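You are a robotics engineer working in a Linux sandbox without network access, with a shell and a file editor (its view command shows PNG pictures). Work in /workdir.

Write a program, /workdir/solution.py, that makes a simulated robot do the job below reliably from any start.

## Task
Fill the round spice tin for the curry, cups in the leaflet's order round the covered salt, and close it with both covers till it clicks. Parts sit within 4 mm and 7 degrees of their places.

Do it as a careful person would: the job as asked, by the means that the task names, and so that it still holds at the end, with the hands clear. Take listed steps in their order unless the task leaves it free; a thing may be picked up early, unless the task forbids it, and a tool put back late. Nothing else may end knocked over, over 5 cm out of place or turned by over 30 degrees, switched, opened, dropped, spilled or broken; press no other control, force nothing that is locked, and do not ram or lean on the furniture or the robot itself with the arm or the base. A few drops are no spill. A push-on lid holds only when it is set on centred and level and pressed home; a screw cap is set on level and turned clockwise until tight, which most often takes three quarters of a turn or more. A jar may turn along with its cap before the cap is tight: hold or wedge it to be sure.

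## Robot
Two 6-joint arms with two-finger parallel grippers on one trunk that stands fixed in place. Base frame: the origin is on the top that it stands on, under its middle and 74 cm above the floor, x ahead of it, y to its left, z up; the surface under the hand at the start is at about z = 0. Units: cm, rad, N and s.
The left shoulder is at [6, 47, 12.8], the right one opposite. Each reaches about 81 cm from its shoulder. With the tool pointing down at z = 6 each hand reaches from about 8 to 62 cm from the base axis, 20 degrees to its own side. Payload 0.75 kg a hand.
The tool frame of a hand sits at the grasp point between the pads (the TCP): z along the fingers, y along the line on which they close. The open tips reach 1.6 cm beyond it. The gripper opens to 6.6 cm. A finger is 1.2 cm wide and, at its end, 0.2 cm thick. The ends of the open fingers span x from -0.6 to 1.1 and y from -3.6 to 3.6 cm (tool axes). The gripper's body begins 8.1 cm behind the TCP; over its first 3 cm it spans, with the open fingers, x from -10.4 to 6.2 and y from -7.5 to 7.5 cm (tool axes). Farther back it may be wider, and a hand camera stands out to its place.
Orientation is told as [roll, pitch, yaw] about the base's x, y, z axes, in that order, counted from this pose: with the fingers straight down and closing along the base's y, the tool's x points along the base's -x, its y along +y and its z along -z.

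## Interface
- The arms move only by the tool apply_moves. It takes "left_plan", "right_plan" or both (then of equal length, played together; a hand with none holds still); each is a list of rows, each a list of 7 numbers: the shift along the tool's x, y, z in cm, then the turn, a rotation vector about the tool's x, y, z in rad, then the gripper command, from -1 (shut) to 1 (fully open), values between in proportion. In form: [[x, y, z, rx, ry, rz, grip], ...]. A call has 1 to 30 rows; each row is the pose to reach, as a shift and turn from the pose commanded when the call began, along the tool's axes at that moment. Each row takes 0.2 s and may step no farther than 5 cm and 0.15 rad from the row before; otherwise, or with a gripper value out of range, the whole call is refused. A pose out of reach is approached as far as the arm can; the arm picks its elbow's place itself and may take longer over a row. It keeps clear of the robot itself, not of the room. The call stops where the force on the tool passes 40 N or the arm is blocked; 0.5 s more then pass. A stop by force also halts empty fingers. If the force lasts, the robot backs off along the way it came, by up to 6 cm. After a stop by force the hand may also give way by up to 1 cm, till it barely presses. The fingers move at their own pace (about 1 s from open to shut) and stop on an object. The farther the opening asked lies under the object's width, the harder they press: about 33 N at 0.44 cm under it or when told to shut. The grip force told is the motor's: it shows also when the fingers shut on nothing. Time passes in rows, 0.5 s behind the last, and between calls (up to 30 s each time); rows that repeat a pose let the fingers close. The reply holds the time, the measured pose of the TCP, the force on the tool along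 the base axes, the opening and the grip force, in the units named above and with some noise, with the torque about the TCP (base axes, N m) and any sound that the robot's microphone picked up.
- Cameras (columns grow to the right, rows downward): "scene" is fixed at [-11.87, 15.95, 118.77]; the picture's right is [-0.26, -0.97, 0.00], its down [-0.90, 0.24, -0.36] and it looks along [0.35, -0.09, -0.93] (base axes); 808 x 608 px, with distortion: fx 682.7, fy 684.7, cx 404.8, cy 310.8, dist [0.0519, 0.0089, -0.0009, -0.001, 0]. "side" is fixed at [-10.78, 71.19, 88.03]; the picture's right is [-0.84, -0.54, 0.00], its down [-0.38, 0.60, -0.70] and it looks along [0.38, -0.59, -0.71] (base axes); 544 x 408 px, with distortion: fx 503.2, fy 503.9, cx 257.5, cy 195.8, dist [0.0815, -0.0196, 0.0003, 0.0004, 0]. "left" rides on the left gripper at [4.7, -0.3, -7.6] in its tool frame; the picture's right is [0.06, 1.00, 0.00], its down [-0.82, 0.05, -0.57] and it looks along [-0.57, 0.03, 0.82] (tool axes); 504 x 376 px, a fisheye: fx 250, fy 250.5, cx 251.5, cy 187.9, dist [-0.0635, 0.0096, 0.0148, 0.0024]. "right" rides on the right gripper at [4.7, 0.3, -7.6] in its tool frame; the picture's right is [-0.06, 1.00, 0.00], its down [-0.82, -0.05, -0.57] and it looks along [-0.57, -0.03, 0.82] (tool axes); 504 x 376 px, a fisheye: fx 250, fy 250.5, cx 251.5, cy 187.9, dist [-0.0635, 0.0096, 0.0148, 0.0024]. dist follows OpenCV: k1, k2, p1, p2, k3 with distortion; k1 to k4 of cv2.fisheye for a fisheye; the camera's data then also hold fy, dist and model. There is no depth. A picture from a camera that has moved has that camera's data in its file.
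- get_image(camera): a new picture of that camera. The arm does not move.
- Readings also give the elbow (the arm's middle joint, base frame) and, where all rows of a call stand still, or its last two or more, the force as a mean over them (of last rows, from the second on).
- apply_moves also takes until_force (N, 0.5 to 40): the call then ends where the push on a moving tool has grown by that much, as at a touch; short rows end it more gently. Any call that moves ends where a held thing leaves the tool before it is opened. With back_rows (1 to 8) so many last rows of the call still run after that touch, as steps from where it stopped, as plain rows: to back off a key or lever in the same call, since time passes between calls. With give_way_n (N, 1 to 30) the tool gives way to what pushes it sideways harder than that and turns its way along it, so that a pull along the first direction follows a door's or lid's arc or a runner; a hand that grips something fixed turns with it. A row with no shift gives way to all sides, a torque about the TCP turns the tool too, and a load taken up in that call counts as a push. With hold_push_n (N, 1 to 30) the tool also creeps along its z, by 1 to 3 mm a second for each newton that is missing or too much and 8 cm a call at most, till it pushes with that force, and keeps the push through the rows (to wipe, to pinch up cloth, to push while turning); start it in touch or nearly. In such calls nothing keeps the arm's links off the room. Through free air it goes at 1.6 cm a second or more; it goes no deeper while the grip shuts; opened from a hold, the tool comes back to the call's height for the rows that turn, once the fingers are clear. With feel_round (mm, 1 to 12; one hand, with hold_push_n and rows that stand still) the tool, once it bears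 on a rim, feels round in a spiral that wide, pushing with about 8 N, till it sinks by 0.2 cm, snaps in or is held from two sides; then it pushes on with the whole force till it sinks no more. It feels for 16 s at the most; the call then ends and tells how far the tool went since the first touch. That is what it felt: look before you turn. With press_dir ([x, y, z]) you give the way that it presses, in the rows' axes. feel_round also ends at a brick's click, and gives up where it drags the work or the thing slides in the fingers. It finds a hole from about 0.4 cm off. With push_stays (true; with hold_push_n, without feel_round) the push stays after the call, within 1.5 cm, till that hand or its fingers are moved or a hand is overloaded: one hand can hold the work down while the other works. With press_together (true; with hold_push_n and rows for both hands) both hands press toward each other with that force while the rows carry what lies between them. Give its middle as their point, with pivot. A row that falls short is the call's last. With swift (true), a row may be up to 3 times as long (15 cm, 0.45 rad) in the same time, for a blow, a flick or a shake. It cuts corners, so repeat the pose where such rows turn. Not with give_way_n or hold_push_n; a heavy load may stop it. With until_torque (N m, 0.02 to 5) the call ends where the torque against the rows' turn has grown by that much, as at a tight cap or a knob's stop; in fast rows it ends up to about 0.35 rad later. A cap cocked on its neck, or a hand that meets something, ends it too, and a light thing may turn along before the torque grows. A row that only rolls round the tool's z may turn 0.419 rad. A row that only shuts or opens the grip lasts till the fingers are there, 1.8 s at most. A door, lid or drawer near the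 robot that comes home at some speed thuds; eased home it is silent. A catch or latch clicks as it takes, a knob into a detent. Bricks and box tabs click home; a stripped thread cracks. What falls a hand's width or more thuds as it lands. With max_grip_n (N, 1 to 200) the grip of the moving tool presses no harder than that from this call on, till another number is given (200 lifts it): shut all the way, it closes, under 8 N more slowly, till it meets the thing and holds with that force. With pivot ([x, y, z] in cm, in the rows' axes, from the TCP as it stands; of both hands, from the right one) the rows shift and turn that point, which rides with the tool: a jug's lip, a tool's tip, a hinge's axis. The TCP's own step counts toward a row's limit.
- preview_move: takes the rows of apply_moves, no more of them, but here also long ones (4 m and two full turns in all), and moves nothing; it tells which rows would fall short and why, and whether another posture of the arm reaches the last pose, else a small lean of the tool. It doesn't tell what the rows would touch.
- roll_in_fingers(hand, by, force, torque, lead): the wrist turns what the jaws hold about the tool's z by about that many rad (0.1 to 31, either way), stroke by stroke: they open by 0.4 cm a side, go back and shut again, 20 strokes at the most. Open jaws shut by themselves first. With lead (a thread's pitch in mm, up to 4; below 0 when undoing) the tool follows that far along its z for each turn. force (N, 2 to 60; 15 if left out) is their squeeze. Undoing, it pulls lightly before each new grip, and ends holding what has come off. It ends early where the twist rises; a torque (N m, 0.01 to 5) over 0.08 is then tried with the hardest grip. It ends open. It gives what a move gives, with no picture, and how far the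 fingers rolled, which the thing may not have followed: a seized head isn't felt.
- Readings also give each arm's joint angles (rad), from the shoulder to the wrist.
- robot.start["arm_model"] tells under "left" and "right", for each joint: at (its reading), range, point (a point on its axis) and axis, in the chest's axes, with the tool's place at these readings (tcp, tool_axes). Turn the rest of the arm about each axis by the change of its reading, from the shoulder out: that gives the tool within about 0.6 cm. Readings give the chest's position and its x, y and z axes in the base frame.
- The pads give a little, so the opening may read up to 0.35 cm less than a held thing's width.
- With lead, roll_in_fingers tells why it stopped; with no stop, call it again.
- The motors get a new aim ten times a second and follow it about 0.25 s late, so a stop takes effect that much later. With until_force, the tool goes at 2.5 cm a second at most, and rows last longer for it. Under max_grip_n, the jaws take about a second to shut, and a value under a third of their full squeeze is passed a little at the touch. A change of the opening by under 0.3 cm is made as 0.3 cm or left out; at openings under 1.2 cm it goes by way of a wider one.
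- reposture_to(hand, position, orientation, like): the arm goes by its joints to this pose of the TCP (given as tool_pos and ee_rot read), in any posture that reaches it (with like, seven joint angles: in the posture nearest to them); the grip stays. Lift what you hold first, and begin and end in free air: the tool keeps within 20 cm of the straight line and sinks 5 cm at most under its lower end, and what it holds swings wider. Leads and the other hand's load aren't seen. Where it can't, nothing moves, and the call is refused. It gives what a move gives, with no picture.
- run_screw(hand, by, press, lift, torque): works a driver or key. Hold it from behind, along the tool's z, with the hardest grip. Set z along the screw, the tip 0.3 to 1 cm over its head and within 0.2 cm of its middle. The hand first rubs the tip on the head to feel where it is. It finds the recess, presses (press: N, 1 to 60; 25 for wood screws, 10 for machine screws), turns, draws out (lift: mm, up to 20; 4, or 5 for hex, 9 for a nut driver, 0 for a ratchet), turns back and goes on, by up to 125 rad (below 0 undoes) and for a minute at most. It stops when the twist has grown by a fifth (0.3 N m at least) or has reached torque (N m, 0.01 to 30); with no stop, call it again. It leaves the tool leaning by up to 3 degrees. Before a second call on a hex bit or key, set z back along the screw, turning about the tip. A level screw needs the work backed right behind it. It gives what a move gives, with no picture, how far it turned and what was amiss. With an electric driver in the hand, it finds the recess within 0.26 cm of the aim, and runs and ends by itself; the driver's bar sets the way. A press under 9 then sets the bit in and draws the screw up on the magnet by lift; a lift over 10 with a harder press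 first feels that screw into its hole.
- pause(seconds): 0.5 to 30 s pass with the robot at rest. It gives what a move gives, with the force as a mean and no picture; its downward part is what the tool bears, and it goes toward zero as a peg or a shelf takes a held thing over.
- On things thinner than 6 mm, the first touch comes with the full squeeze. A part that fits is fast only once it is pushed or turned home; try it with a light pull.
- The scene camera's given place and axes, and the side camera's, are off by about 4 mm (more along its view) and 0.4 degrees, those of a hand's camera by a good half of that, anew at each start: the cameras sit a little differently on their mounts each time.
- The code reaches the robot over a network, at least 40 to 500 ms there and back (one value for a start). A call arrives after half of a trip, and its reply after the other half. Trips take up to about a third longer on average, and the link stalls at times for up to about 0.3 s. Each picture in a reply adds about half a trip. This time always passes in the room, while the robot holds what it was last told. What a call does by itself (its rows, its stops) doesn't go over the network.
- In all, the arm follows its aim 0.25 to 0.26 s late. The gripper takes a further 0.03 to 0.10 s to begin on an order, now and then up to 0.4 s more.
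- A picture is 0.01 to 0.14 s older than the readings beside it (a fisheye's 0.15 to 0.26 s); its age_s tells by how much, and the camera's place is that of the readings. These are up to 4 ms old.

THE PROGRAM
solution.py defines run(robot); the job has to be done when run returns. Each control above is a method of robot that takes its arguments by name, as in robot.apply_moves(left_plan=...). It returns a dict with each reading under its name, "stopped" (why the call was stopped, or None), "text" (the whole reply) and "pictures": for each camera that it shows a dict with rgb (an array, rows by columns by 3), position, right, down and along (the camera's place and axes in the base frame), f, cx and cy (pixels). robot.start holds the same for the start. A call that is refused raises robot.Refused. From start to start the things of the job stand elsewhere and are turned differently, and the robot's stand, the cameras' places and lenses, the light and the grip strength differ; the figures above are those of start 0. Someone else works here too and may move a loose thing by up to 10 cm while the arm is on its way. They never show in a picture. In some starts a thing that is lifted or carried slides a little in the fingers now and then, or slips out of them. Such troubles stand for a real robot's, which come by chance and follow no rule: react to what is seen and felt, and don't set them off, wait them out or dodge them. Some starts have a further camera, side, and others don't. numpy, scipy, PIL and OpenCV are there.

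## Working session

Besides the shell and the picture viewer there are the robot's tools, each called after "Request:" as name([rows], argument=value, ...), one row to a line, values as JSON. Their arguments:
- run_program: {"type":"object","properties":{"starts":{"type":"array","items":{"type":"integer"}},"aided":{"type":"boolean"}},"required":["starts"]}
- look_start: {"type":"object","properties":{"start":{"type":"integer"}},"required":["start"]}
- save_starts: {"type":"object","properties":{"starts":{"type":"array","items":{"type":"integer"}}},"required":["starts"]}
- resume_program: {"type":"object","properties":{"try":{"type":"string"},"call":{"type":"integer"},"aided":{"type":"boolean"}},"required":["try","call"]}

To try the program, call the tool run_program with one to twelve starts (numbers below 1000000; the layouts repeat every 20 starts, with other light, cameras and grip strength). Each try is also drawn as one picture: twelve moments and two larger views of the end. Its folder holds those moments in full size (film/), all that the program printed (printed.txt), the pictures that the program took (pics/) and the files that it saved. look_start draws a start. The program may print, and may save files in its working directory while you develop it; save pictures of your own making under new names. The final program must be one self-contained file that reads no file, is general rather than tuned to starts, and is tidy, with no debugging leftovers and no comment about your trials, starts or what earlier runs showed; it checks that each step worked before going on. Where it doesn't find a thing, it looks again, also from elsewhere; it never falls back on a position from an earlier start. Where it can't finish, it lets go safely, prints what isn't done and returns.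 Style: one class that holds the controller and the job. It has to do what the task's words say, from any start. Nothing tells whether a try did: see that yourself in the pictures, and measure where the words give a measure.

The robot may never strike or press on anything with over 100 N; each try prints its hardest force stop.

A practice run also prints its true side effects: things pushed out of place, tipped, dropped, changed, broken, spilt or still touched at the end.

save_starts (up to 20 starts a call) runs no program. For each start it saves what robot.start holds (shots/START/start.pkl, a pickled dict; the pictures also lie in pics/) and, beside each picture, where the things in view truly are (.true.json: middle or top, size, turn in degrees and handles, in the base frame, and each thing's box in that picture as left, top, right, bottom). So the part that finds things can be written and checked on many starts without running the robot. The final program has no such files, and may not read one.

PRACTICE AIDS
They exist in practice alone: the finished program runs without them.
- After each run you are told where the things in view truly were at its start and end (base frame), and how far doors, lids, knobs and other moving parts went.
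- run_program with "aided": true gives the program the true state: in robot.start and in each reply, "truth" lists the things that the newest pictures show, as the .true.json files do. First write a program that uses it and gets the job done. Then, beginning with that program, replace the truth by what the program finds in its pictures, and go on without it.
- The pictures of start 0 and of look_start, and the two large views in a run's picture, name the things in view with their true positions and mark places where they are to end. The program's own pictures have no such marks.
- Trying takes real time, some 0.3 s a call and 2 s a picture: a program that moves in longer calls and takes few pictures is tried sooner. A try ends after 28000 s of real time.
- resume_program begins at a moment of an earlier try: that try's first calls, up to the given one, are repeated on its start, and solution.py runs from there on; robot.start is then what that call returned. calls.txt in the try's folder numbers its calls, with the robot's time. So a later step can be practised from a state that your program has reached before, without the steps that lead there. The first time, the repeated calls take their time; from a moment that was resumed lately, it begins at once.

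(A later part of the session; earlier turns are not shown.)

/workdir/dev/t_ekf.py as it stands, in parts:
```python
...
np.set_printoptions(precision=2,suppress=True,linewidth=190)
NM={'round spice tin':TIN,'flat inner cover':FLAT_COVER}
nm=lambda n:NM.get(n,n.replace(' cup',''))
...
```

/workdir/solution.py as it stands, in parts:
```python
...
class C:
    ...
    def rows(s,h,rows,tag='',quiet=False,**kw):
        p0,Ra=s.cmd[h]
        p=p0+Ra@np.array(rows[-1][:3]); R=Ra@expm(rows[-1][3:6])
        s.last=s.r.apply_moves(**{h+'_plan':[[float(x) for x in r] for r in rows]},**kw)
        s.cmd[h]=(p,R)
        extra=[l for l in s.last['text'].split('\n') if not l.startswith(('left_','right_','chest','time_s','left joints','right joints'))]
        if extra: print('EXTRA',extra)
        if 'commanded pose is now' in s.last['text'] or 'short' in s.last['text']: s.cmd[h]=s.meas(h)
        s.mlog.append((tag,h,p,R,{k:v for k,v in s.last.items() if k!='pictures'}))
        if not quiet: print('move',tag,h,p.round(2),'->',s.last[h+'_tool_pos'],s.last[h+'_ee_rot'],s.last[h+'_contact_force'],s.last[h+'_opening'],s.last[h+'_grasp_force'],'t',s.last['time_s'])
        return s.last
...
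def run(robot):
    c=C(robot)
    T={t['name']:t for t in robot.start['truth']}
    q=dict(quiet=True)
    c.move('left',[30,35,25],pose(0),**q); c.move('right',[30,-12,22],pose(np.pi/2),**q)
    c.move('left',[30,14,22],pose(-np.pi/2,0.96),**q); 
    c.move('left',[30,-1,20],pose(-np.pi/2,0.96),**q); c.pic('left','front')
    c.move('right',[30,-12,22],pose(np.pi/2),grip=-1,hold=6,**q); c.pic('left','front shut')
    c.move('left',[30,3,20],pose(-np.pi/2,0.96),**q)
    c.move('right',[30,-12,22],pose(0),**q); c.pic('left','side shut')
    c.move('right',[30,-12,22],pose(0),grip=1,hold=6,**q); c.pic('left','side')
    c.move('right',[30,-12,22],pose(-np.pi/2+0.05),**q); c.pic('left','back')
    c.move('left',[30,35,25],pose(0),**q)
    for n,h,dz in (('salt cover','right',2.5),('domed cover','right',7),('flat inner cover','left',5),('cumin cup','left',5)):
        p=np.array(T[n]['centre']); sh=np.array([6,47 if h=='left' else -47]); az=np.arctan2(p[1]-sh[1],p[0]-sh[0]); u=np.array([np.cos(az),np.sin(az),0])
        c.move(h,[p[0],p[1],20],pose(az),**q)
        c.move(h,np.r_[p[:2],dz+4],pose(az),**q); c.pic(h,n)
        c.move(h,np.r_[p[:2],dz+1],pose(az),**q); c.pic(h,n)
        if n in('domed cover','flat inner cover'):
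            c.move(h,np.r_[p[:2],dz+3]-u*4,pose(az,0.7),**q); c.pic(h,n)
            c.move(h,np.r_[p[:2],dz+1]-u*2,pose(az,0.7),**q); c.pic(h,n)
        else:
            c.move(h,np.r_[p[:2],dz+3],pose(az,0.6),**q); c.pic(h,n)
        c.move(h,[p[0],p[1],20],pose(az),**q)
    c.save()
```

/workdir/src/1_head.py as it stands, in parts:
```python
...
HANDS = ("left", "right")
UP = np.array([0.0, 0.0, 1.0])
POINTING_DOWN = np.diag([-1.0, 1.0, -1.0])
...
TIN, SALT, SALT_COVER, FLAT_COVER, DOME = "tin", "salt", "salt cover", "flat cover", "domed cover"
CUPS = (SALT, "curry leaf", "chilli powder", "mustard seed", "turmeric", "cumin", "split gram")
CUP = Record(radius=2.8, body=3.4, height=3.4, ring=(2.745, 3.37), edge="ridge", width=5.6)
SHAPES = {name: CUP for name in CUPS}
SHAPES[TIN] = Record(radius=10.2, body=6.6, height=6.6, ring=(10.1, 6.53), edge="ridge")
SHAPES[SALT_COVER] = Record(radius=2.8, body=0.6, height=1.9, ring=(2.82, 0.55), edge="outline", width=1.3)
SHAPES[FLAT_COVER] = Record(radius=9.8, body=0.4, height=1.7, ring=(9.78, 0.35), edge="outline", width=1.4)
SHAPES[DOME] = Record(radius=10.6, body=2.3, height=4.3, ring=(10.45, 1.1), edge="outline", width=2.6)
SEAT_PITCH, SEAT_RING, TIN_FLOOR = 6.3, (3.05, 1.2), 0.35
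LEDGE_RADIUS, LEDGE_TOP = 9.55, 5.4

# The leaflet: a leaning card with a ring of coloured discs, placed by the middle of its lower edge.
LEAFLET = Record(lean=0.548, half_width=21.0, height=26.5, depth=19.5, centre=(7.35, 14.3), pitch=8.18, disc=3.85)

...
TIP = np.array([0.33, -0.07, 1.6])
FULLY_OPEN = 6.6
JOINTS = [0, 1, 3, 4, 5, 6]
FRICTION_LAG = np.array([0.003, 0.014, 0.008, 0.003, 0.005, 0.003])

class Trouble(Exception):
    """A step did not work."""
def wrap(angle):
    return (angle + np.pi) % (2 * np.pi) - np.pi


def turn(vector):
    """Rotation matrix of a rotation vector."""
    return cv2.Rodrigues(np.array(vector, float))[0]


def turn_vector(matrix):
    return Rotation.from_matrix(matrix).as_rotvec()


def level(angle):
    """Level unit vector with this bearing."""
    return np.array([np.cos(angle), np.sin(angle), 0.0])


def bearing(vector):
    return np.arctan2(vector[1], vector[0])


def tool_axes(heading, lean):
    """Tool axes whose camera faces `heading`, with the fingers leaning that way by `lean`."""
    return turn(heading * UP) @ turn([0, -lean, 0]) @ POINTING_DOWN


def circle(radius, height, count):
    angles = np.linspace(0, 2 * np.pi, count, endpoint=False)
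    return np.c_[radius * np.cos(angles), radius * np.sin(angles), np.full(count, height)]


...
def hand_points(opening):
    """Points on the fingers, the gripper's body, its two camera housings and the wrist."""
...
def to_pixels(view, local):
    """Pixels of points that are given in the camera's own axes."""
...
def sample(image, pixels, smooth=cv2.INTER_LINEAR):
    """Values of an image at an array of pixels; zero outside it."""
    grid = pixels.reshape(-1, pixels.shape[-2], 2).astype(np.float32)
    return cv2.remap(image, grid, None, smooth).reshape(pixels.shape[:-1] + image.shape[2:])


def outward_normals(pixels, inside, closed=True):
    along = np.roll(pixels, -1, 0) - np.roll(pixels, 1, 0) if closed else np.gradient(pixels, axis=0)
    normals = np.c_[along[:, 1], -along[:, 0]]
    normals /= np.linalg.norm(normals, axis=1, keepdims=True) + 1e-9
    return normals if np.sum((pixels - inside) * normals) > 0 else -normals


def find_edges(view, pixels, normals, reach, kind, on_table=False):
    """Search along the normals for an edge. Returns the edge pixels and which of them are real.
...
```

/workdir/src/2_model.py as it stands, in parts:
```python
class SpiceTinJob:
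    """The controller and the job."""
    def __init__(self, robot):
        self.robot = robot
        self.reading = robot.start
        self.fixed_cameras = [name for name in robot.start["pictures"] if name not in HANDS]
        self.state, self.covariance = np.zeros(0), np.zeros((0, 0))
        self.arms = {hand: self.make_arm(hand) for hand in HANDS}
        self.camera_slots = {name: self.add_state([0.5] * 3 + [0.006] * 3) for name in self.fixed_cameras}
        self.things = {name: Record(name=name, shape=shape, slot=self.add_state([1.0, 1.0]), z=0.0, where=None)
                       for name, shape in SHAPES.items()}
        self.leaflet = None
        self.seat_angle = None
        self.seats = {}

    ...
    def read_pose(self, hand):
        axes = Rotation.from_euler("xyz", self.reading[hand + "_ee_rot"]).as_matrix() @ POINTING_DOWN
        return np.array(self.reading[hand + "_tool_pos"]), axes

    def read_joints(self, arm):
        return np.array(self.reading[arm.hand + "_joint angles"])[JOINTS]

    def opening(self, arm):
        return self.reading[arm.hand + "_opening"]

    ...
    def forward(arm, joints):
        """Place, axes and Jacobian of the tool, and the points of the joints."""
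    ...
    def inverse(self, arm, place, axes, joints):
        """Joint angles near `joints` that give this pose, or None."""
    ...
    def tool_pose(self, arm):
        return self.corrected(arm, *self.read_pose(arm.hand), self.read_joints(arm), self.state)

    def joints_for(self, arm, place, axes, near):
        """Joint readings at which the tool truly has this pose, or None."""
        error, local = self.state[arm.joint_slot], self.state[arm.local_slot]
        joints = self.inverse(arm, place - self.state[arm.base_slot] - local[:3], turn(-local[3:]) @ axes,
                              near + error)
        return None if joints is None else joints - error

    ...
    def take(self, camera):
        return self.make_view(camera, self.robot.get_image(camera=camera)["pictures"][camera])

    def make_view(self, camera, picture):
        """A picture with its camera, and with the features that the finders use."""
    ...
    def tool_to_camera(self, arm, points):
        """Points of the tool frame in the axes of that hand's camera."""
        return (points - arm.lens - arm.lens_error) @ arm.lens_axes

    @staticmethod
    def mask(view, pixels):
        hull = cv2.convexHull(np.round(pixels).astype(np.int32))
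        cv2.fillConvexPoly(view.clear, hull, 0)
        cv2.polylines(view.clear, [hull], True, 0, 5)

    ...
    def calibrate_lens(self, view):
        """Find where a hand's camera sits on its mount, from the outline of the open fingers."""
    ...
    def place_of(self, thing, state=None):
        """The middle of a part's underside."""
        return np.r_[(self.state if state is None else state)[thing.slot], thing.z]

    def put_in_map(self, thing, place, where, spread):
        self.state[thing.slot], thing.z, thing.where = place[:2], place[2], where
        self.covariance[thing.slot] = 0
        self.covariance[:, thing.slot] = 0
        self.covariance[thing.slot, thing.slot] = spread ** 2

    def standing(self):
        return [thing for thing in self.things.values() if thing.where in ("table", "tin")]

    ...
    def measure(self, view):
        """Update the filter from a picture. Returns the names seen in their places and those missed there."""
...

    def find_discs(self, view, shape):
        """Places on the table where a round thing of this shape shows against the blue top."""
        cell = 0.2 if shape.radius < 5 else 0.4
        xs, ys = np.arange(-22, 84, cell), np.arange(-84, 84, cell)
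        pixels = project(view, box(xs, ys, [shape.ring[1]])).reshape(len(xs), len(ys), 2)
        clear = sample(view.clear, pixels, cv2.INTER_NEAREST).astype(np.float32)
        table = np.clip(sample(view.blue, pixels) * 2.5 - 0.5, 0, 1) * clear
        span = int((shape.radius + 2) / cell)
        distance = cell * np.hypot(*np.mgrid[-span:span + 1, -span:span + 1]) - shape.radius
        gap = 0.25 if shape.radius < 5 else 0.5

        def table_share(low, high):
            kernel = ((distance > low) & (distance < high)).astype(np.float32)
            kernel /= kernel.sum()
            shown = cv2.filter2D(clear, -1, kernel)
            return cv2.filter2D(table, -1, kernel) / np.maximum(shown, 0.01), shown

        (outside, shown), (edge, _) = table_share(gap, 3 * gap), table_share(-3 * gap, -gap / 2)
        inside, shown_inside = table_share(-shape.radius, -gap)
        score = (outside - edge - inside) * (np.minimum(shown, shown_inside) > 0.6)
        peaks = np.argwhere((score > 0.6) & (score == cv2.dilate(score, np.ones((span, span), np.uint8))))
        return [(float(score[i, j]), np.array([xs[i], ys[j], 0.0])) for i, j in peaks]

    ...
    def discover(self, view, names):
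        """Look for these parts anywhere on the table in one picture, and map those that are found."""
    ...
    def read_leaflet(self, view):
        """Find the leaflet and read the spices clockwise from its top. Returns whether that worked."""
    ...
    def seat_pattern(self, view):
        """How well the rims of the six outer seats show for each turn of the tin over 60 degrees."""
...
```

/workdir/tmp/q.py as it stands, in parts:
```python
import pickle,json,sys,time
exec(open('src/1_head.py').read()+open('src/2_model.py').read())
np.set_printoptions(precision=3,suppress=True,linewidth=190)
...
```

View /workdir/tmp/a.png

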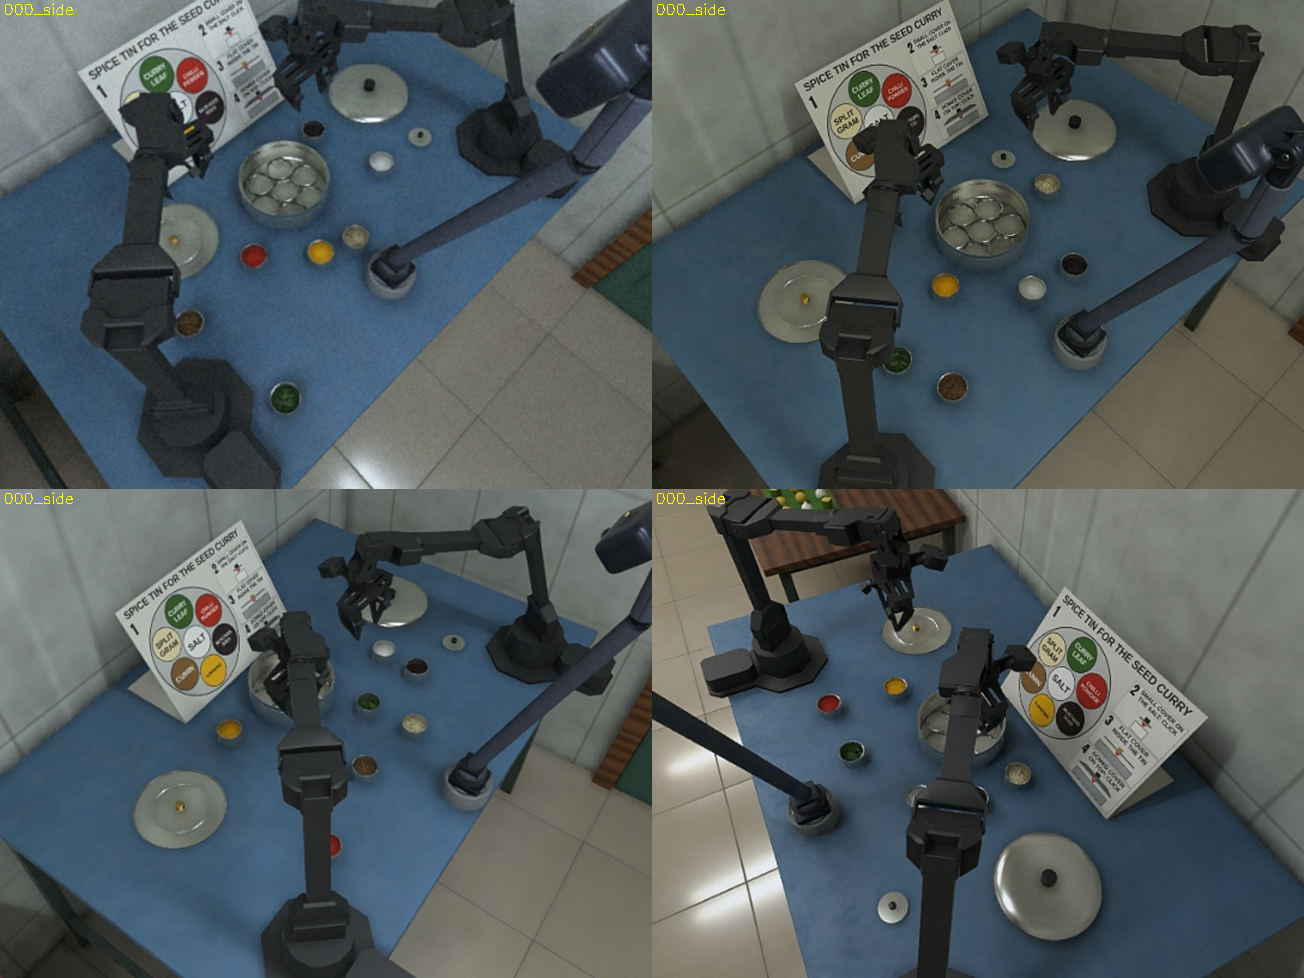

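```bash
cd /workdir; python - <<'E'
s=open('src/1_head.py').read()
s=s.replace('''CUP = Record(radius=2.8, body=3.4, height=3.4, ring=(2.745, 3.37), edge="ridge", width=5.6)''','''CUP = Record(radius=2.8, body=3.4, height=3.4, ring=(2.745, 3.37), edge="ridge", width=5.6, grasp=2.2)''')
s=s.replace('edge="outline", width=1.3)','edge="outline", width=1.3, grasp=0.95)').replace('edge="outline", width=1.4)','edge="outline", width=1.4, grasp=0.8)').replace('edge="outline", width=2.6)','edge="outline", width=2.6, grasp=2.9)')
s=s.replace('''FRICTION_LAG = ''','''WRIST, REACH = 20.0, 59.8
CARRY_HEIGHT = 8.2
FRICTION_LAG = ''')
s=s.replace('''def circle(''','''def heading_of(axes):
    return bearing(np.cross(axes[:, 1], UP))


def blend(start, goal, share):
    """The pose that lies this share of the way between two poses."""
    return start[0] + share * (goal[0] - start[0]), turn(share * turn_vector(goal[1] @ start[1].T)) @ start[1]


def distance(start, goal):
    """Length of the way between two poses; a radian counts as 25 cm."""
    return max(np.linalg.norm(goal[0] - start[0]), 25 * np.linalg.norm(turn_vector(goal[1] @ start[1].T)))


def eased(length, pace):
    """Shares of a way, one for each row, that start and end gently."""
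    count = int(np.ceil(length / pace)) + 2
    speeds = np.minimum(1, np.minimum(np.arange(1, count + 1), np.arange(count, 0, -1)) / 3)
    return np.cumsum(speeds) / speeds.sum()


def moved(pose, shift):
    return pose[0] + shift, pose[1]


def corner_gap(first, second):
    """Signed distance from a corner, given the signed distances from its two faces."""
    return np.hypot(np.maximum(first, 0), np.maximum(second, 0)) + np.minimum(np.maximum(first, second), 0)


def circle(''',1)
open('src/1_head.py','w').write(s)

s=open('src/2_model.py').read()
s=s.replace('''        return (points - arm.lens - arm.lens_error) @ arm.lens_axes

''','''        error = self.state[arm.lens_slot]
        return (points - arm.lens - arm.lens_error - error[:3]) @ turn(error[3:]) @ arm.lens_axes

''')
s=s.replace('''    def find_discs(''','''    def measure_held(self, view):
        """Find how the held part sits in the fingers. Returns whether its ring shows there."""
        arm = view.arm
        held, shape = arm.held, arm.held.thing.shape
        ring = held.offset + circle(*shape.ring, 160) @ held.axes.T - TIP

        def pixels_of(change):
            return to_pixels(view, self.tool_to_camera(arm, TIP + change[:3] + ring @ turn(change[3:6]).T))

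        def misses(change):
            return np.r_[(((pixels_of(change) - edges) * normals).sum(1) + change[6])[found] / 2,
                         change / [1, 1, 1, 0.15, 0.15, 0.15, 1]]

        change = np.zeros(7)
        for reach in (20, 12, 7, 4, 2.5):
            pixels = pixels_of(change)
            normals = outward_normals(pixels, pixels.mean(0))
            shown = sample(view.clear, pixels, cv2.INTER_NEAREST) > 0
            edges, found = find_edges(view, pixels, normals, reach, shape.edge)
            found &= shown
            change = least_squares(misses, change, loss="cauchy", f_scale=max(0.3, reach / 10)).x
        held.share = np.sum(np.abs(misses(change)[:-7]) < 0.6) / max(shown.sum(), 1)
        if held.share < 0.55:
            return False
        held.offset = TIP + change[:3] + turn(change[3:6]) @ (held.offset - TIP)
        held.axes = turn(change[3:6]) @ held.axes
        return True

    def find_discs(''',1)
open('src/2_model.py','w').write(s)
E
cat > src/3_motion.py <<'E'

    # ---- Room to move

    def clearance(self, points, ignored=None):
        """Least gap between each set of points and all that stands about. A set begins with a fingertip."""
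        heights = points[..., 2]

        def off(centre):
            return np.linalg.norm(points[..., :2] - centre[:2], axis=-1)

        gaps = [heights + 1, corner_gap(off(np.zeros(2)) - 5.8, heights - 9), off(np.zeros(2)) - 3]
        for arm in self.arms.values():
            gaps += [corner_gap(off(arm.shoulder) - 11, heights - 2), corner_gap(off(arm.shoulder) - 6.5, heights - 18)]
        for thing in self.standing():
            if thing is ignored:
                continue
            shape, away, above = thing.shape, off(self.place_of(thing)), heights - thing.z
            gap = corner_gap(away - shape.radius, above - shape.body)
            if thing.name == TIN:
                within = np.minimum(corner_gap(TIN_BORE - away, above - shape.body),
                                    corner_gap(LEDGE_RADIUS - away, above - LEDGE_TOP))
                gap = np.where(away[..., :1] < shape.radius, within, gap)
            elif shape is not CUP:
                gap = np.minimum(gap, corner_gap(away - shape.width / 2, above - shape.height))
            gaps.append(gap)
        if self.leaflet:
            local = (points - self.leaflet.place) @ turn(self.leaflet.yaw * UP)
            in_front = local[..., 2] * np.sin(LEAFLET.lean) - local[..., 0] * np.cos(LEAFLET.lean)
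            gaps.append(np.max([in_front, np.abs(local[..., 1]) - LEAFLET.half_width, heights - LEAFLET.height,
                                local[..., 0] - LEAFLET.depth], axis=0) - 1)
        return np.min(gaps, axis=(0, -1))

    def load_points(self, arm):
        """Points on the hand and on what it holds, in the tool frame."""
        if not arm.held:
            return hand_points(FULLY_OPEN)
        held, shape = arm.held, arm.held.thing.shape
        return np.vstack([hand_points(shape.width), held.offset + circle(shape.radius, 0, 36) @ held.axes.T])

    def posture(self, arm, pose, near=None):
        """Joint readings for a pose that is comfortably within reach, or None."""
        wrist = pose[0] - WRIST * pose[1][:, 2] - arm.shoulder
        if np.linalg.norm(wrist) > REACH + 0.5:
            return None
        if near is None:
            first = bearing(arm.tcp - arm.shoulder)
            roll = wrap(heading_of(pose[1]) - bearing(wrist)) - wrap(heading_of(arm.tool) - first)
            near = arm.zero.copy()
            near[0] += np.sign(arm.directions[0, 2]) * wrap(bearing(wrist) - first)
            near[5] += np.sign(arm.directions[5, 2]) * roll
        joints = self.joints_for(arm, *pose, near)
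        if joints is None or np.any(joints < arm.limits[:, 0] + 0.06) or np.any(joints > arm.limits[:, 1] - 0.06):
            return None
        return joints if joints[2] > 0.35 and joints[4] > 0.3 else None

    @staticmethod
    def sweep(arm, start, goal, pull, rise):
        """Poses from start to goal that swing round the shoulder, drawn in and raised on the way."""
        def polar(pose):
            ray, heading = pose[0] - arm.shoulder, heading_of(pose[1])
            azimuth = bearing(ray)
            roll = wrap(heading - bearing(ray - WRIST * pose[1][:, 2]))
            return np.r_[np.hypot(*ray[:2]), azimuth, pose[0][2], azimuth + roll + wrap(heading - azimuth - roll),
                         turn_vector(turn(-heading * UP) @ pose[1] @ POINTING_DOWN)]

        def pose_at(share):
            radius, azimuth, height, heading, *tilt = first + share * (last - first)
            bulge = np.sqrt(max(np.sin(np.pi * share), 0))
            place = arm.shoulder * [1, 1, 0] + (radius - pull * bulge) * level(azimuth) + (height + rise * bulge) * UP
            return place, turn(heading * UP) @ turn(tilt) @ POINTING_DOWN

        first, last = polar(start), polar(goal)
        shares = (1 - np.cos(np.linspace(0, np.pi, 25))) / 2
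        poses = [pose_at(share) for share in shares]
        lengths = np.cumsum([0] + [distance(*pair) + 1e-6 for pair in zip(poses, poses[1:])])
        pace = 2.6 if arm.held else 3.3
        return [pose_at(share) for share in np.interp(eased(lengths[-1], pace) * lengths[-1], lengths, shares)]

    # ---- Moving

    def send(self, arm, rows, **options):
        self.reading = self.robot.apply_moves(**{arm.hand + "_plan": np.array(rows).tolist()}, **options)

    def follow(self, arm, poses, rest=2, free=True, **options):
        """Lead the tool through these poses, a row each. Each joint is aimed past its goal by its friction."""
        joints, aims = self.read_joints(arm), [arm.command]
        place, axes = self.read_pose(arm.hand)
        joints = self.inverse(arm, place, axes, joints)
        for pose in poses:
            wanted = self.joints_for(arm, *pose, joints)
            if wanted is None:
                raise Trouble(f"the {arm.hand} hand can't reach that far")
            arm.play = np.clip(arm.play + 8 * (wanted - joints), -FRICTION_LAG, FRICTION_LAG)
            joints = wanted
            last, aim = aims[-1], self.forward(arm, wanted + arm.bias + arm.play)[:2]
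            count = int(distance(last, aim) / 3.7) + 1
            aims += [blend(last, aim, (k + 1) / count) for k in range(count)]
        aims = aims[1:] + [aims[-1]] * rest
        for first in range(0, len(aims), 30):
            place, axes = arm.command
            part = aims[first:first + 30]
            self.send(arm, [np.r_[(at - place) @ axes, turn_vector(axes.T @ at_axes), arm.grip]
                            for at, at_axes in part], **options)
            arm.command = part[-1]
            if self.reading["stopped"] or "commanded pose is now" in self.reading["text"]:
                arm.command, arm.play = self.read_pose(arm.hand), np.zeros(6)
                return False
        if free:
            lag = wanted + arm.bias - self.inverse(arm, *self.read_pose(arm.hand), self.read_joints(arm))
            arm.bias = np.clip(lag, -0.04, 0.04)
        return True

    def glide(self, arm, goal, pace=1.5, **options):
        """Move straight to a pose."""
        start = self.tool_pose(arm)
        return self.follow(arm, [blend(start, goal, share) for share in eased(distance(start, goal), pace)], **options)

    def settle(self, arm, goal, within=0.08):
        """Move straight to a pose and correct till the tool is there. Returns how far off it ends."""
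        for _ in range(6):
            miss = goal[0] - self.tool_pose(arm)[0]
            if np.linalg.norm(miss * [1, 1, 0.6]) < within and distance(self.tool_pose(arm), goal) < 0.3 + within:
                break
            self.glide(arm, goal)
        return np.linalg.norm(goal[0] - self.tool_pose(arm)[0])

    def travel(self, arm, goal):
        """Go to a pose over the top of all that stands about."""
        start, points = self.tool_pose(arm), self.load_points(arm)

        def gaps(poses):
            return self.clearance(np.array([place + points @ axes.T for place, axes in poses]))

        needed = min(1.2, gaps([start, goal]).min() - 0.3)
        for pull, rise in ((0, 0), (0, 2), (3, 2), (6, 3), (10, 4), (-4, 3), (15, 8), (-8, 8)):
            poses, joints = self.sweep(arm, start, goal, pull, rise), self.read_joints(arm)
            if gaps(poses).min() < needed:
                continue
            for pose in poses[1:]:
                joints = self.posture(arm, pose, joints)
                if joints is None:
                    break
            else:
                if not self.follow(arm, poses):
                    raise Trouble(f"the {arm.hand} arm was stopped on its way")
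                return
        raise Trouble(f"the {arm.hand} arm has no free way")

    def set_fingers(self, arm, opening, **options):
        arm.grip = 2 * np.clip(opening / FULLY_OPEN, 0, 1) - 1
        self.send(arm, [[0] * 6 + [arm.grip]] * 3, **options)

    def park(self, arm):
        side = np.sign(arm.shoulder[1])
        goal = arm.shoulder * [1, 1, 0] + 24 * level(0.2 * side) + 22 * UP, tool_axes(-0.3 * side, 0)
        if distance(self.tool_pose(arm), goal) > 4:
            self.travel(arm, goal)
E
cat > src/4_job.py <<'E'

    # ---- Finding things

    def look(self, camera):
        """Take a picture and bring the map, and the pose of a held part, up to date with it."""
        view = self.take(camera)
        held = view.arm and view.arm.held
        if held:
            view.holds = self.measure_held(view)
            shape = held.thing.shape
            outline = np.vstack([circle(shape.radius, height, 48) for height in (0, shape.body)])
            self.mask(view, to_pixels(view, self.tool_to_camera(view.arm, held.offset + outline @ held.axes.T)))
        self.digest(view)
        return view

    def digest(self, view):
        view.seen, view.missed = self.measure(view)
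        unknown = [name for name, thing in self.things.items() if thing.where is None]
        view.seen.update(self.discover(view, unknown))
        if TIN in view.seen and not self.seats:
            self.seat_votes = self.seat_votes + self.seat_pattern(view)
        if not self.leaflet and not view.arm:
            self.read_leaflet(view)

    def survey(self):
        for camera, picture in self.robot.start["pictures"].items():
            view = self.make_view(camera, picture)
            if view.arm:
                self.calibrate_lens(view)
        for camera in self.fixed_cameras + list(HANDS):
            self.digest(self.make_view(camera, self.robot.start["pictures"][camera]))
        for arm in self.arms.values():
            self.park(arm)
        for camera in self.fixed_cameras + list(HANDS):
            self.look(camera)
        tin = self.place_of(self.things[TIN])
        arm = min(self.arms.values(), key=lambda arm: np.linalg.norm(tin - arm.shoulder))
        heading = bearing(tin - arm.shoulder)
        for swing in (0.4, -0.4):
            self.travel(arm, (tin - 9 * level(heading) + 16 * UP, tool_axes(heading + swing, 0.1)))
            self.look(arm.hand)
        angle = np.radians(self.seat_votes.argmax() / 2)
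        angle -= np.pi / 3 * round(angle / (np.pi / 3))
        self.seats = {name: SEAT_PITCH * level(angle - k * np.pi / 3) for k, name in enumerate(self.leaflet.order)}
        self.seats[SALT] = np.zeros(3)

    # ---- Planning

    @staticmethod
    def grasp_pose(shape, place, heading, lean, shift):
        """The tool's pose when it holds a part that stands at this place."""
        axes = tool_axes(heading, lean)
        return place + (shape.grasp + 0.4 * abs(np.sin(lean))) * UP + shift * level(heading) - axes @ TIP, axes

    def best_heading(self, arm, thing, place, lean, shift, opening):
        """The cost and the heading of the best way to hold a part at this place."""
        azimuth = bearing(place - arm.shoulder)
        rolls = np.radians(np.arange(-155, 156, 5))
        poses = [self.grasp_pose(thing.shape, place, azimuth + roll, lean, shift) for roll in rolls]
        places, axes = np.array([pose[0] for pose in poses]), np.array([pose[1] for pose in poses])
        wrists = places - WRIST * axes[..., 2] - arm.shoulder
        spare = REACH - np.linalg.norm(wrists + (CARRY_HEIGHT - place[2]) * UP, axis=1)
        usable = np.flatnonzero(spare > 0)
        if not len(usable):
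            return np.inf, None
        points = hand_points(opening)
        fingers = points[:, 2] > -6
        points = places[usable, None] + points @ axes[usable].transpose(0, 2, 1)
        near, far = (self.clearance(points[:, part], thing) for part in (fingers, ~fingers | (np.arange(len(fingers)) == 0)))
        costs = (0.15 * np.abs(rolls[usable]) + 0.15 * np.maximum(0, 3 - spare[usable]) + 0.3 * np.maximum(0, 1 - near)
                 + 6 * np.maximum(0, 0.3 - near) + np.maximum(0, 1 - far))
        for index in np.argsort(costs):
            pose = poses[usable[index]]
            if min(near[index], far[index]) > -0.1 and self.posture(arm, pose) is not None:
                return costs[index], azimuth + rolls[usable[index]]
        return np.inf, None
E
cat > dev/build.sh <<'E'
#!/bin/bash
# build.sh [extra files...]
cd /workdir; cat src/1_head.py > tmp/sol.py; echo >> tmp/sol.py; cat src/2_model.py src/3_motion.py src/4_job.py "$@" >> tmp/sol.py; python -c "import ast;ast.parse(open('tmp/sol.py').read())" && cp tmp/sol.py solution.py
E
chmod +x dev/build.sh
python - <<'E'
s=open('/workdir/src/1_head.py').read()
s=s.replace("LEDGE_RADIUS, LEDGE_TOP = 9.55, 5.4","TIN_BORE, LEDGE_RADIUS, LEDGE_TOP = 10.05, 9.55, 5.4")
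open('/workdir/src/1_head.py','w').write(s)
s=open('/workdir/src/2_model.py').read()
s=s.replace("self.seat_angle = None","self.seat_votes = 0")
open('/workdir/src/2_model.py','w').write(s)
E
dev/build.sh
cat > dev/truthjob.py <<'E'
import pickle,json,sys,time
exec(open('/workdir/tmp/sol.py').read())
np.set_printoptions(precision=2,suppress=True,linewidth=190)
NM={'round spice tin':TIN,'flat inner cover':FLAT_COVER}
nm=lambda n:NM.get(n,n.replace(' cup',''))
def truthjob(s):
    st=pickle.load(open(f'/workdir/shots/{s}/start.pkl','rb')); job=SpiceTinJob(Record(start=st)); T={}
    for cn in st['pictures']: T.update({nm(t['name']):t for t in json.load(open(f'/workdir/shots/{s}/pics/000_{cn}.true.json'))['things']})
    for n,t in T.items():
        if n in job.things: job.put_in_map(job.things[n],np.r_[t['centre'][:2],0],'table',.1)
    if 'leaflet' in T:
        a=np.radians(T['leaflet']['yaw']+90); c=np.r_[T['leaflet']['centre'][:2],0]-9.9*level(a)
    else: a=0;c=np.array([61.4,8.8,0])
    job.leaflet=Record(place=c,yaw=a,order=list(CUPS[1:]))
    angle=np.radians((T[TIN]['yaw']+30)%60); angle-=np.pi/3*round(angle/(np.pi/3))
    job.seats={name:SEAT_PITCH*level(angle-k*np.pi/3) for k,name in enumerate(job.leaflet.order)}; job.seats[SALT]=np.zeros(3)
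    return job,T
E
cat > dev/t_plan.py <<'E'
exec(open('dev/truthjob.py').read())
for s in map(int,sys.argv[1:]):
    job,T=truthjob(s); tin=job.place_of(job.things[TIN]); out=[]; t0=time.time()
    for n,z in [(c,.35) for c in CUPS]+[(SALT_COVER,3.5),(FLAT_COVER,5.4),(DOME,5.8)]:
        th=job.things[n]; goal=tin+job.seats.get(n,0)+z*UP
        best=(np.inf,);bp=(np.inf,)
        for arm in job.arms.values():
            for lean in np.radians([-10,-5,0,5,10,15,20,25,30,35,40]):
                for shift in ((-.2,0,.25,.5) if n in CUPS[1:] else (0,)):
                    c,h=job.best_heading(arm,th,goal,lean,shift,th.shape.width+.5); c+=1.5*abs(lean)+.5*abs(shift)
                    if c==np.inf: continue
                    if c<bp[0]: bp=(c,arm.hand[0],round(np.degrees(lean)),shift)
                    if th.where is None or c>best[0]: continue
                    c2,h2=job.best_heading(arm,th,job.place_of(th),lean,shift,6.6)
                    if c+c2<best[0]: best=(c+c2,arm.hand[0],round(np.degrees(lean)),shift)
        f=lambda b:'%.1f%s%d/%g'%b if len(b)>1 else 'X'
        out.append(f(best) if best[0]<bp[0]+1.2 else f(best)+'['+f(bp)+']')
        job.put_in_map(th,goal,'tin',.1)
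    print(s,tin[:2],' '.join(out),'%.0fs'%(time.time()-t0),flush=True)
E
python dev/t_plan.py $(seq 0 9) > tmp/p0.txt & python dev/t_plan.py $(seq 10 19) > tmp/p1.txt; wait; cat tmp/p0.txt tmp/p1.txt
```

```text
0 [42.2 -5.5] 0.1r5/0 0.6r20/0 3.8l40/0[0.5r-5/0] 0.3r-5/0 4.2l15/0.25[0.6r-5/0] 1.6l5/0 2.4r15/0.5 0.4r5/0 0.7l25/0 0.2r5/0 5s
1 [46.6 11.7] 0.1l0/0 0.8l10/0 1.0l15/0 1.6l25/0 0.4l-5/0 0.5l-5/0 4.3l40/-0.2[1.0l5/0.5] 0.4l0/0 0.0l0/0 1.5r40/0[0.1l0/0] 4s
2 [32.9 -5.2] 0.0r0/0 0.9l30/0 1.1l35/0 0.3r0/0 0.9l0/0 0.3l0/0 0.8r5/0.5 0.4r0/0 0.4l15/0 0.0r0/0 6s
3 [43.   6.1] 0.9l25/0 0.6l20/0 1.2l20/0 2.6r10/0.25[0.8l0/0.25] 0.4l-5/0 0.4l0/0 3.9r40/-0.2[1.2l5/0.5] 1.2r30/0 0.1l5/0 0.8r30/0 4s
4 [40.  0.] 0.4r15/0 0.9l25/0 0.9r0/0.25 3.2l35/-0.2[0.4r-5/0] 1.0l5/0 0.4l-5/0 1.5l5/0.5 0.6r15/0 0.4l10/0 0.4r15/0 5s
5 [37.3  5. ] 0.3l10/0 0.4l10/0 0.6l15/0 0.6r0/-0.2 0.5l-5/0 0.4l-5/0 3.6r40/-0.2[1.1l5/0.5] 0.6r20/0 0.0l0/0 0.5r20/0 6s
6 [ 35. -10.] 0.0r0/0 0.3r0/0 0.9r15/0 0.3r-5/0 0.8r15/0 1.5r35/0 0.8r5/0.5 0.4r0/0 0.8l25/0 0.0r0/0 6s
7 [38.6 -0.9] 0.3r10/0 0.9l25/0 1.3l35/0 0.3r-5/0 0.8r10/0 0.4l-5/0 2.8r20/0.5[1.2l5/0.5] 0.5r10/0 0.3l10/0 0.3r10/0 6s
8 [31.8  1.6] 0.1r5/0 0.4l0/0 0.6l15/0 0.4r-5/0 0.6l5/0 0.4l-5/0 1.3l5/0.5 0.4r5/0 0.0l0/0 0.2r5/0 7s
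9 [ 18.6 -10.7] 0.0r0/0 1.1l30/0 1.0l30/0 0.4r-5/0 0.9r20/0 1.2r35/0 1.9r15/0.5[0.6r5/0.5] 0.4r0/0 0.4l15/0 0.0r0/0 7s
10 [38.9  0.2] 0.3r10/0 0.8l25/0 0.9r0/0.25 0.7r-5/0 0.7l0/0.25 0.4l-5/0 3.2r25/0.5[1.1l5/0.5] 0.5r10/0 0.3l10/0 0.4r10/0 5s
11 [47.3 -0.8] 0.7r25/0 1.2l40/0 3.5l35/-0.2 0.9r0/0 2.5l-10/-0.2 1.1r35/0 3.5r40/-0.2 0.7r20/0 0.7l25/0 0.7r25/0 3s
12 [42.8 14.3] 0.5l20/0 0.3l5/0 0.4l5/0 X[0.5l-5/0] 0.3l-5/0 0.5l-5/0 1.4l10/0.5 1.3l35/0 0.0l0/0 X[0.0l0/0] 4s
13 [42.2 -0.7] 0.4r15/0 1.0l30/0 1.6l35/0 0.4r0/0 0.8l0/0 1.0l5/0 3.3r40/-0.2 0.6r15/0 0.5l15/0 0.4r15/0 4s
14 [36.4 -6.9] 0.0r0/0 1.1l35/0 3.4l40/-0.2[0.4r-5/0] 0.6r0/-0.2 1.1l0/0.25 0.9l0/0 1.2r5/0.5 0.4r0/0 0.6l20/0 0.0r0/0 6s
15 [36.3 -1.4] 0.1r5/0 0.8l25/0 0.5r-5/0 1.3r-10/0 0.6l0/0 0.3l-5/0 1.9l10/0.5 0.4r5/0 0.3l10/0 0.1r5/0 6s
16 [40.  0.] 0.4r15/0 0.9l25/0 1.4l35/0 0.4r-5/0 2.0r35/0[0.6r0/0] 0.4l-5/0 3.2r40/-0.2[1.3l5/0.5] 0.6r15/0 0.3l10/0 0.4r15/0 5s
17 [37.1 -3.6] 0.0r0/0 0.9l30/0 2.0l35/0.5[0.4r-5/0] 0.4r-5/0 0.6l0/-0.2 0.6l0/0 1.5r10/0.5 0.4r0/0 0.4l15/0 0.1r0/0 6s
18 [41.5 -1.5] 0.4r10/0 0.8r25/0 1.5l35/0 0.4r-5/0 1.1l0/0.25 0.5l0/0 2.5l-10/-0.2 0.5r10/0 0.5l15/0 0.4r15/0 5s
19 [33.4  7.3] 0.6r20/0 0.3l5/0 0.4l5/0 0.6l5/0 1.3r35/0 0.5l-5/0 3.1r35/-0.2[1.0l5/0.5] 0.6l15/0 0.0l0/0 0.5r20/0 6s
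```

```bash
cd /workdir; cat >> src/4_job.py <<'E'

    def best_way(self, thing, start, goal):
        """The cheapest way for one arm to carry a part from start to goal."""
        best = Record(cost=np.inf)
        tight = thing.name in CUPS[1:]
        for arm in self.arms.values():
            for lean in np.radians([0, 5, -5, 10, -10, 15, 20, 25, 30, 35, 40]):
                for shift in (0, 0.25, -0.2, 0.5) if tight else (0,):
                    cost = 1.5 * abs(lean) + 0.5 * abs(shift)
                    if cost > best.cost:
                        continue
                    put_cost, last = self.best_heading(arm, thing, goal, lean, shift, thing.shape.width + 0.5)
                    if cost + put_cost >= best.cost:
                        continue
                    pick_cost, first = self.best_heading(arm, thing, start, lean, shift, FULLY_OPEN)
                    if cost + put_cost + pick_cost < best.cost:
                        best = Record(cost=cost + put_cost + pick_cost, arm=arm, lean=lean, shift=shift,
                                      first=first, last=last)
        return best

    # ---- Handling

    def spot(self, arm, thing):
        if thing.name not in self.look(arm.hand).seen:
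            raise Trouble(f"the {thing.name} is not where it was")

    def pick(self, thing, way):
        arm, shape = way.arm, thing.shape

        def pose(above):
            return moved(self.grasp_pose(shape, self.place_of(thing), way.first, way.lean, way.shift), above * UP)

        for other in self.arms.values():
            if other is not arm:
                self.park(other)
        arm.grip = 1
        self.travel(arm, pose(CARRY_HEIGHT - thing.z))
        self.spot(arm, thing)
        self.settle(arm, pose(shape.height - shape.grasp + 1.2), 0.12)
        self.spot(arm, thing)
        self.settle(arm, pose(0))
        self.spot(arm, thing)
        self.set_fingers(arm, 0, max_grip_n=20)
        if abs(self.opening(arm) - shape.width) > 0.5:
            raise Trouble(f"the {thing.name} is not between the fingers")
        place, axes = self.tool_pose(arm)
        arm.held = Record(thing=thing, offset=(self.place_of(thing) - place) @ axes * [1, 0, 1] + TIP * [0, 1, 0],
                          axes=axes.T, lean=way.lean)
        thing.where = "hand"
        self.look(arm.hand)
        self.glide(arm, pose(2), pace=0.8)
        self.look(arm.hand)
        self.glide(arm, pose(CARRY_HEIGHT - thing.z))
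        self.look(arm.hand)

    @staticmethod
    def holding_pose(arm, place, heading):
        """The tool's pose that has the held part level at this place."""
        axes = tool_axes(heading, arm.held.lean)
        axes = turn(np.cross(axes @ arm.held.axes[:, 2], UP)) @ axes
        return place - axes @ arm.held.offset, axes

    def target(self, thing):
        return self.place_of(self.things[TIN]) + self.seats.get(thing.name, 0) + RESTING_HEIGHT[thing.name] * UP

    def put(self, thing, way):
        arm = way.arm
        inward = -0.12 * self.seats.get(thing.name, np.zeros(3))

        def pose(height, shift=0):
            return self.holding_pose(arm, self.target(thing) * [1, 1, 0] + height * UP + shift, way.last)

        rest = self.target(thing)[2]
        self.travel(arm, pose(CARRY_HEIGHT, inward))
        self.look(arm.hand)
        if thing.shape is CUP:
            self.settle(arm, pose(CARRY_HEIGHT - 0.7, inward), 0.25)
            self.glide(arm, pose(4.6, inward))
            self.settle(arm, pose(4.4), 0.12)
            self.look(arm.hand)
            self.settle(arm, pose(1.9))
            self.look(arm.hand)
            self.settle(arm, pose(1.7))
            self.glide(arm, pose(rest - 0.1), pace=0.4, free=False)
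            self.look(arm.hand)
        else:
            self.settle(arm, pose(rest + 1.6), 0.12)
            self.look(arm.hand)
            self.settle(arm, pose(rest + 1.2), 0.06)
            self.glide(arm, pose(rest - 0.1), pace=0.4, free=False)
            self.look(arm.hand)
            if thing.name != FLAT_COVER:
                self.send(arm, [[0] * 6 + [arm.grip]] * 12, hold_push_n=28, press_dir=(-UP @ arm.command[1]).tolist())
                arm.command = self.read_pose(arm.hand)
                self.look(arm.hand)
        self.set_fingers(arm, thing.shape.width + 0.5)
        arm.held = None
        self.put_in_map(thing, self.target(thing), "tin", 0.3)
        start = self.tool_pose(arm)
        self.glide(arm, moved(start, 2 * UP), pace=0.7, rest=0)
        self.glide(arm, moved(start, (CARRY_HEIGHT - rest) * UP + inward))
        self.look(arm.hand)

    def work(self):
        self.survey()
        for name in (SALT, *self.leaflet.order, SALT_COVER, FLAT_COVER, DOME):
            thing = self.things[name]
            way = self.best_way(thing, self.place_of(thing), self.target(thing))
            self.pick(thing, way)
            self.put(thing, way)
        for arm in self.arms.values():
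            self.park(arm)


def run(robot):
    SpiceTinJob(robot).work()
E
python - <<'E'
s=open('/workdir/src/1_head.py').read()
s=s.replace("\n# The leaflet:","RESTING_HEIGHT = {**dict.fromkeys(CUPS, TIN_FLOOR), SALT_COVER: 3.4, FLAT_COVER: 5.4, DOME: 5.8}\n\n# The leaflet:")
open('/workdir/src/1_head.py','w').write(s)
E
cat > dev/debug.py <<'E'


# ======== practice only ========
import pickle, traceback, time as _time
np.set_printoptions(precision=2, suppress=True, linewidth=220)
_NM = {'round spice tin': TIN, 'flat inner cover': FLAT_COVER}


class Recorder:
    def __init__(s, robot):
        s.robot, s.start, s.Refused, s.calls, s.n = robot, robot.start, getattr(robot, 'Refused', Exception), [], 0

    def __getattr__(s, name):
        def call(**kw):
            r = getattr(s.robot, name)(**kw)
            s.n += 1
            k = dict(r)
            k['pictures'] = {c: {**p, 'rgb': cv2.imencode('.png', p['rgb'])[1]} for c, p in r.get('pictures', {}).items()}
            s.calls.append((name, kw, k)); s.last = r
            return r
        return call


class Debug(SpiceTinJob):
    out = []

    def log(s, *a):
        s.out.append(f'{s.robot.n:4d} {s.reading["time_s"]:6.1f} ' + ' '.join(str(x) for x in a))

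    def send(s, arm, rows, **o):
        super().send(arm, rows, **o)
        ex = [l for l in s.reading['text'].split('\n') if not l.startswith(('left_', 'right_', 'chest', 'time_s', 'left joints', 'right joints'))]
        if ex or o: s.log('   TEXT', o, ex, s.reading['stopped'])

    def follow(s, arm, poses, *a, **o):
        p0 = s.tool_pose(arm)[0]
        r = super().follow(arm, poses, *a, **o)
        p, R = s.tool_pose(arm); h = arm.hand
        s.log('  move', h[0], len(poses), 'by', poses[-1][0] - p0, 'err', p - poses[-1][0], np.degrees(turn_vector(R @ poses[-1][1].T)).round(1),
              'F', np.array(s.reading.get(h + '_mean force', s.reading[h + '_contact_force'])).round(0), 'op', s.opening(arm), 'b', (arm.bias * 1000).round().astype(int))
        return r

    def set_fingers(s, arm, opening, **o):
        p0 = s.tool_pose(arm)[0]
        super().set_fingers(arm, opening, **o)
        s.log('  fingers', round(opening, 2), '->', s.opening(arm), s.reading[arm.hand + '_grasp_force'], 'shift', s.tool_pose(arm)[0] - p0)

    def look(s, camera):
        arm = s.arms.get(camera)
        p0 = s.tool_pose(arm)[0] if arm else 0
        v = super().look(camera)
        t = ''
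        T = s.robot.last.get('truth') or []
        T = T['things'] if isinstance(T, dict) else T
        T = {_NM.get(x['name'], x['name'].replace(' cup', '')): x for x in T}
        if arm:
            p, R = s.tool_pose(arm); t = f'inn {p - p0}'
            if arm.held:
                h = arm.held; up = R @ h.axes[:, 2]
                t += f' HELD {h.share:.2f} off {h.offset} at {p + R @ h.offset} tilt {np.degrees(up[:2]).round(1)}'
                if h.thing.name in T:
                    x = T[h.thing.name]; t += f' true {x["centre"][:2]} {x["foot_top_z"]} {x["tilt"]}'
        s.log(' look', camera, len(v.seen), 'missed %s' % v.missed if v.missed else '', t)
        return v

    def pick(s, thing, way):
        s.log('PICK', thing.name, s.place_of(thing), way.arm.hand, 'cost %.1f lean %.0f shift %.2f head %.0f' % (way.cost, np.degrees(way.lean), way.shift, np.degrees(way.first)))
        return super().pick(thing, way)

    def put(s, thing, way, *a):
        s.log('PUT', thing.name, s.target(thing), 'head %.0f' % np.degrees(way.last))
        r = super().put(thing, way, *a)
        s.log('DONE', thing.name, 'off', s.place_of(thing) - s.target(thing))
        return r


def run(robot):
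    rec = Recorder(robot)
    job = Debug(rec); job.out = []
    t0 = _time.process_time()
    try:
        job.work()
    except Exception:
        job.log(traceback.format_exc()); print(traceback.format_exc()[-500:])
    finally:
        print('calls', rec.n, 'time', job.reading['time_s'], 'cpu %.0f' % (_time.process_time() - t0))
        open('log.txt', 'w').write('\n'.join(job.out) + '\n')
        if not hasattr(robot, 'replay'): pickle.dump((robot.start, rec.calls), open('rec.pkl', 'wb'))
E
dev/build.sh dev/debug.py; wc -l solution.py
```

```text
1139 solution.py
```

Request:
run_program(starts=[8], aided=true)

```text
start 8: the program ran to its end; ended at 744 s after 464 calls; force stops 0; side effects: none; picture: runs/005_start8/film.png
truly, at the start (base frame, cm): round spice tin middle [31.8, 1.6, 3.3], turned 180.0 degrees; salt cup middle [20.9, -19.7, 1.7], turned -106.0 degrees; turmeric cup middle [13.6, 7.6, 1.7], turned -177.0 degrees; mustard seed cup middle [39.1, -14.7, 1.7], turned -59.0 degrees; chilli powder cup middle [22.8, 18.6, 1.7], turned -112.0 degrees; curry leaf cup middle [-3.6, 33.3, 1.7], turned -150.0 degrees; split gram cup middle [10.9, -0.6, 1.7], turned 111.0 degrees; cumin cup middle [20.3, 37.6, 1.7], turned -104.0 degrees; flat inner cover middle [39.1, 28.3, 0.9], turned -82.0 degrees; salt cover middle [20.5, -33.9, 1.0], turned 120.0 degrees; domed cover middle [39.5, -35.2, 2.1], turned -86.0 degrees; leaflet middle [62.3, 2.1, 13.3], turned -88.0 degrees
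truly, at the end (base frame, cm): round spice tin middle [32.0, 2.0, 3.3], turned 180.0 degrees; salt cup middle [31.9, 2.0, 2.1], turned -105.0 degrees; turmeric cup middle [25.8, 3.0, 3.0], turned -120.0 degrees; mustard seed cup middle [27.8, -2.6, 3.0], turned -64.0 degrees; chilli powder cup middle [34.1, -4.2, 3.0], turned -143.0 degrees; curry leaf cup middle [38.3, 0.7, 3.0], turned -41.0 degrees; split gram cup middle [36.3, 6.6, 3.0], turned -168.0 degrees; cumin cup middle [30.2, 7.9, 3.0], turned -147.0 degrees; flat inner cover middle [31.9, 1.9, 6.6], turned -108.0 degrees; salt cover middle [31.9, 2.0, 4.3], turned 140.0 degrees; domed cover middle [35.1, -3.2, 8.0], turned -35.0 degrees
calls 464 time 743.6 cpu 23
```

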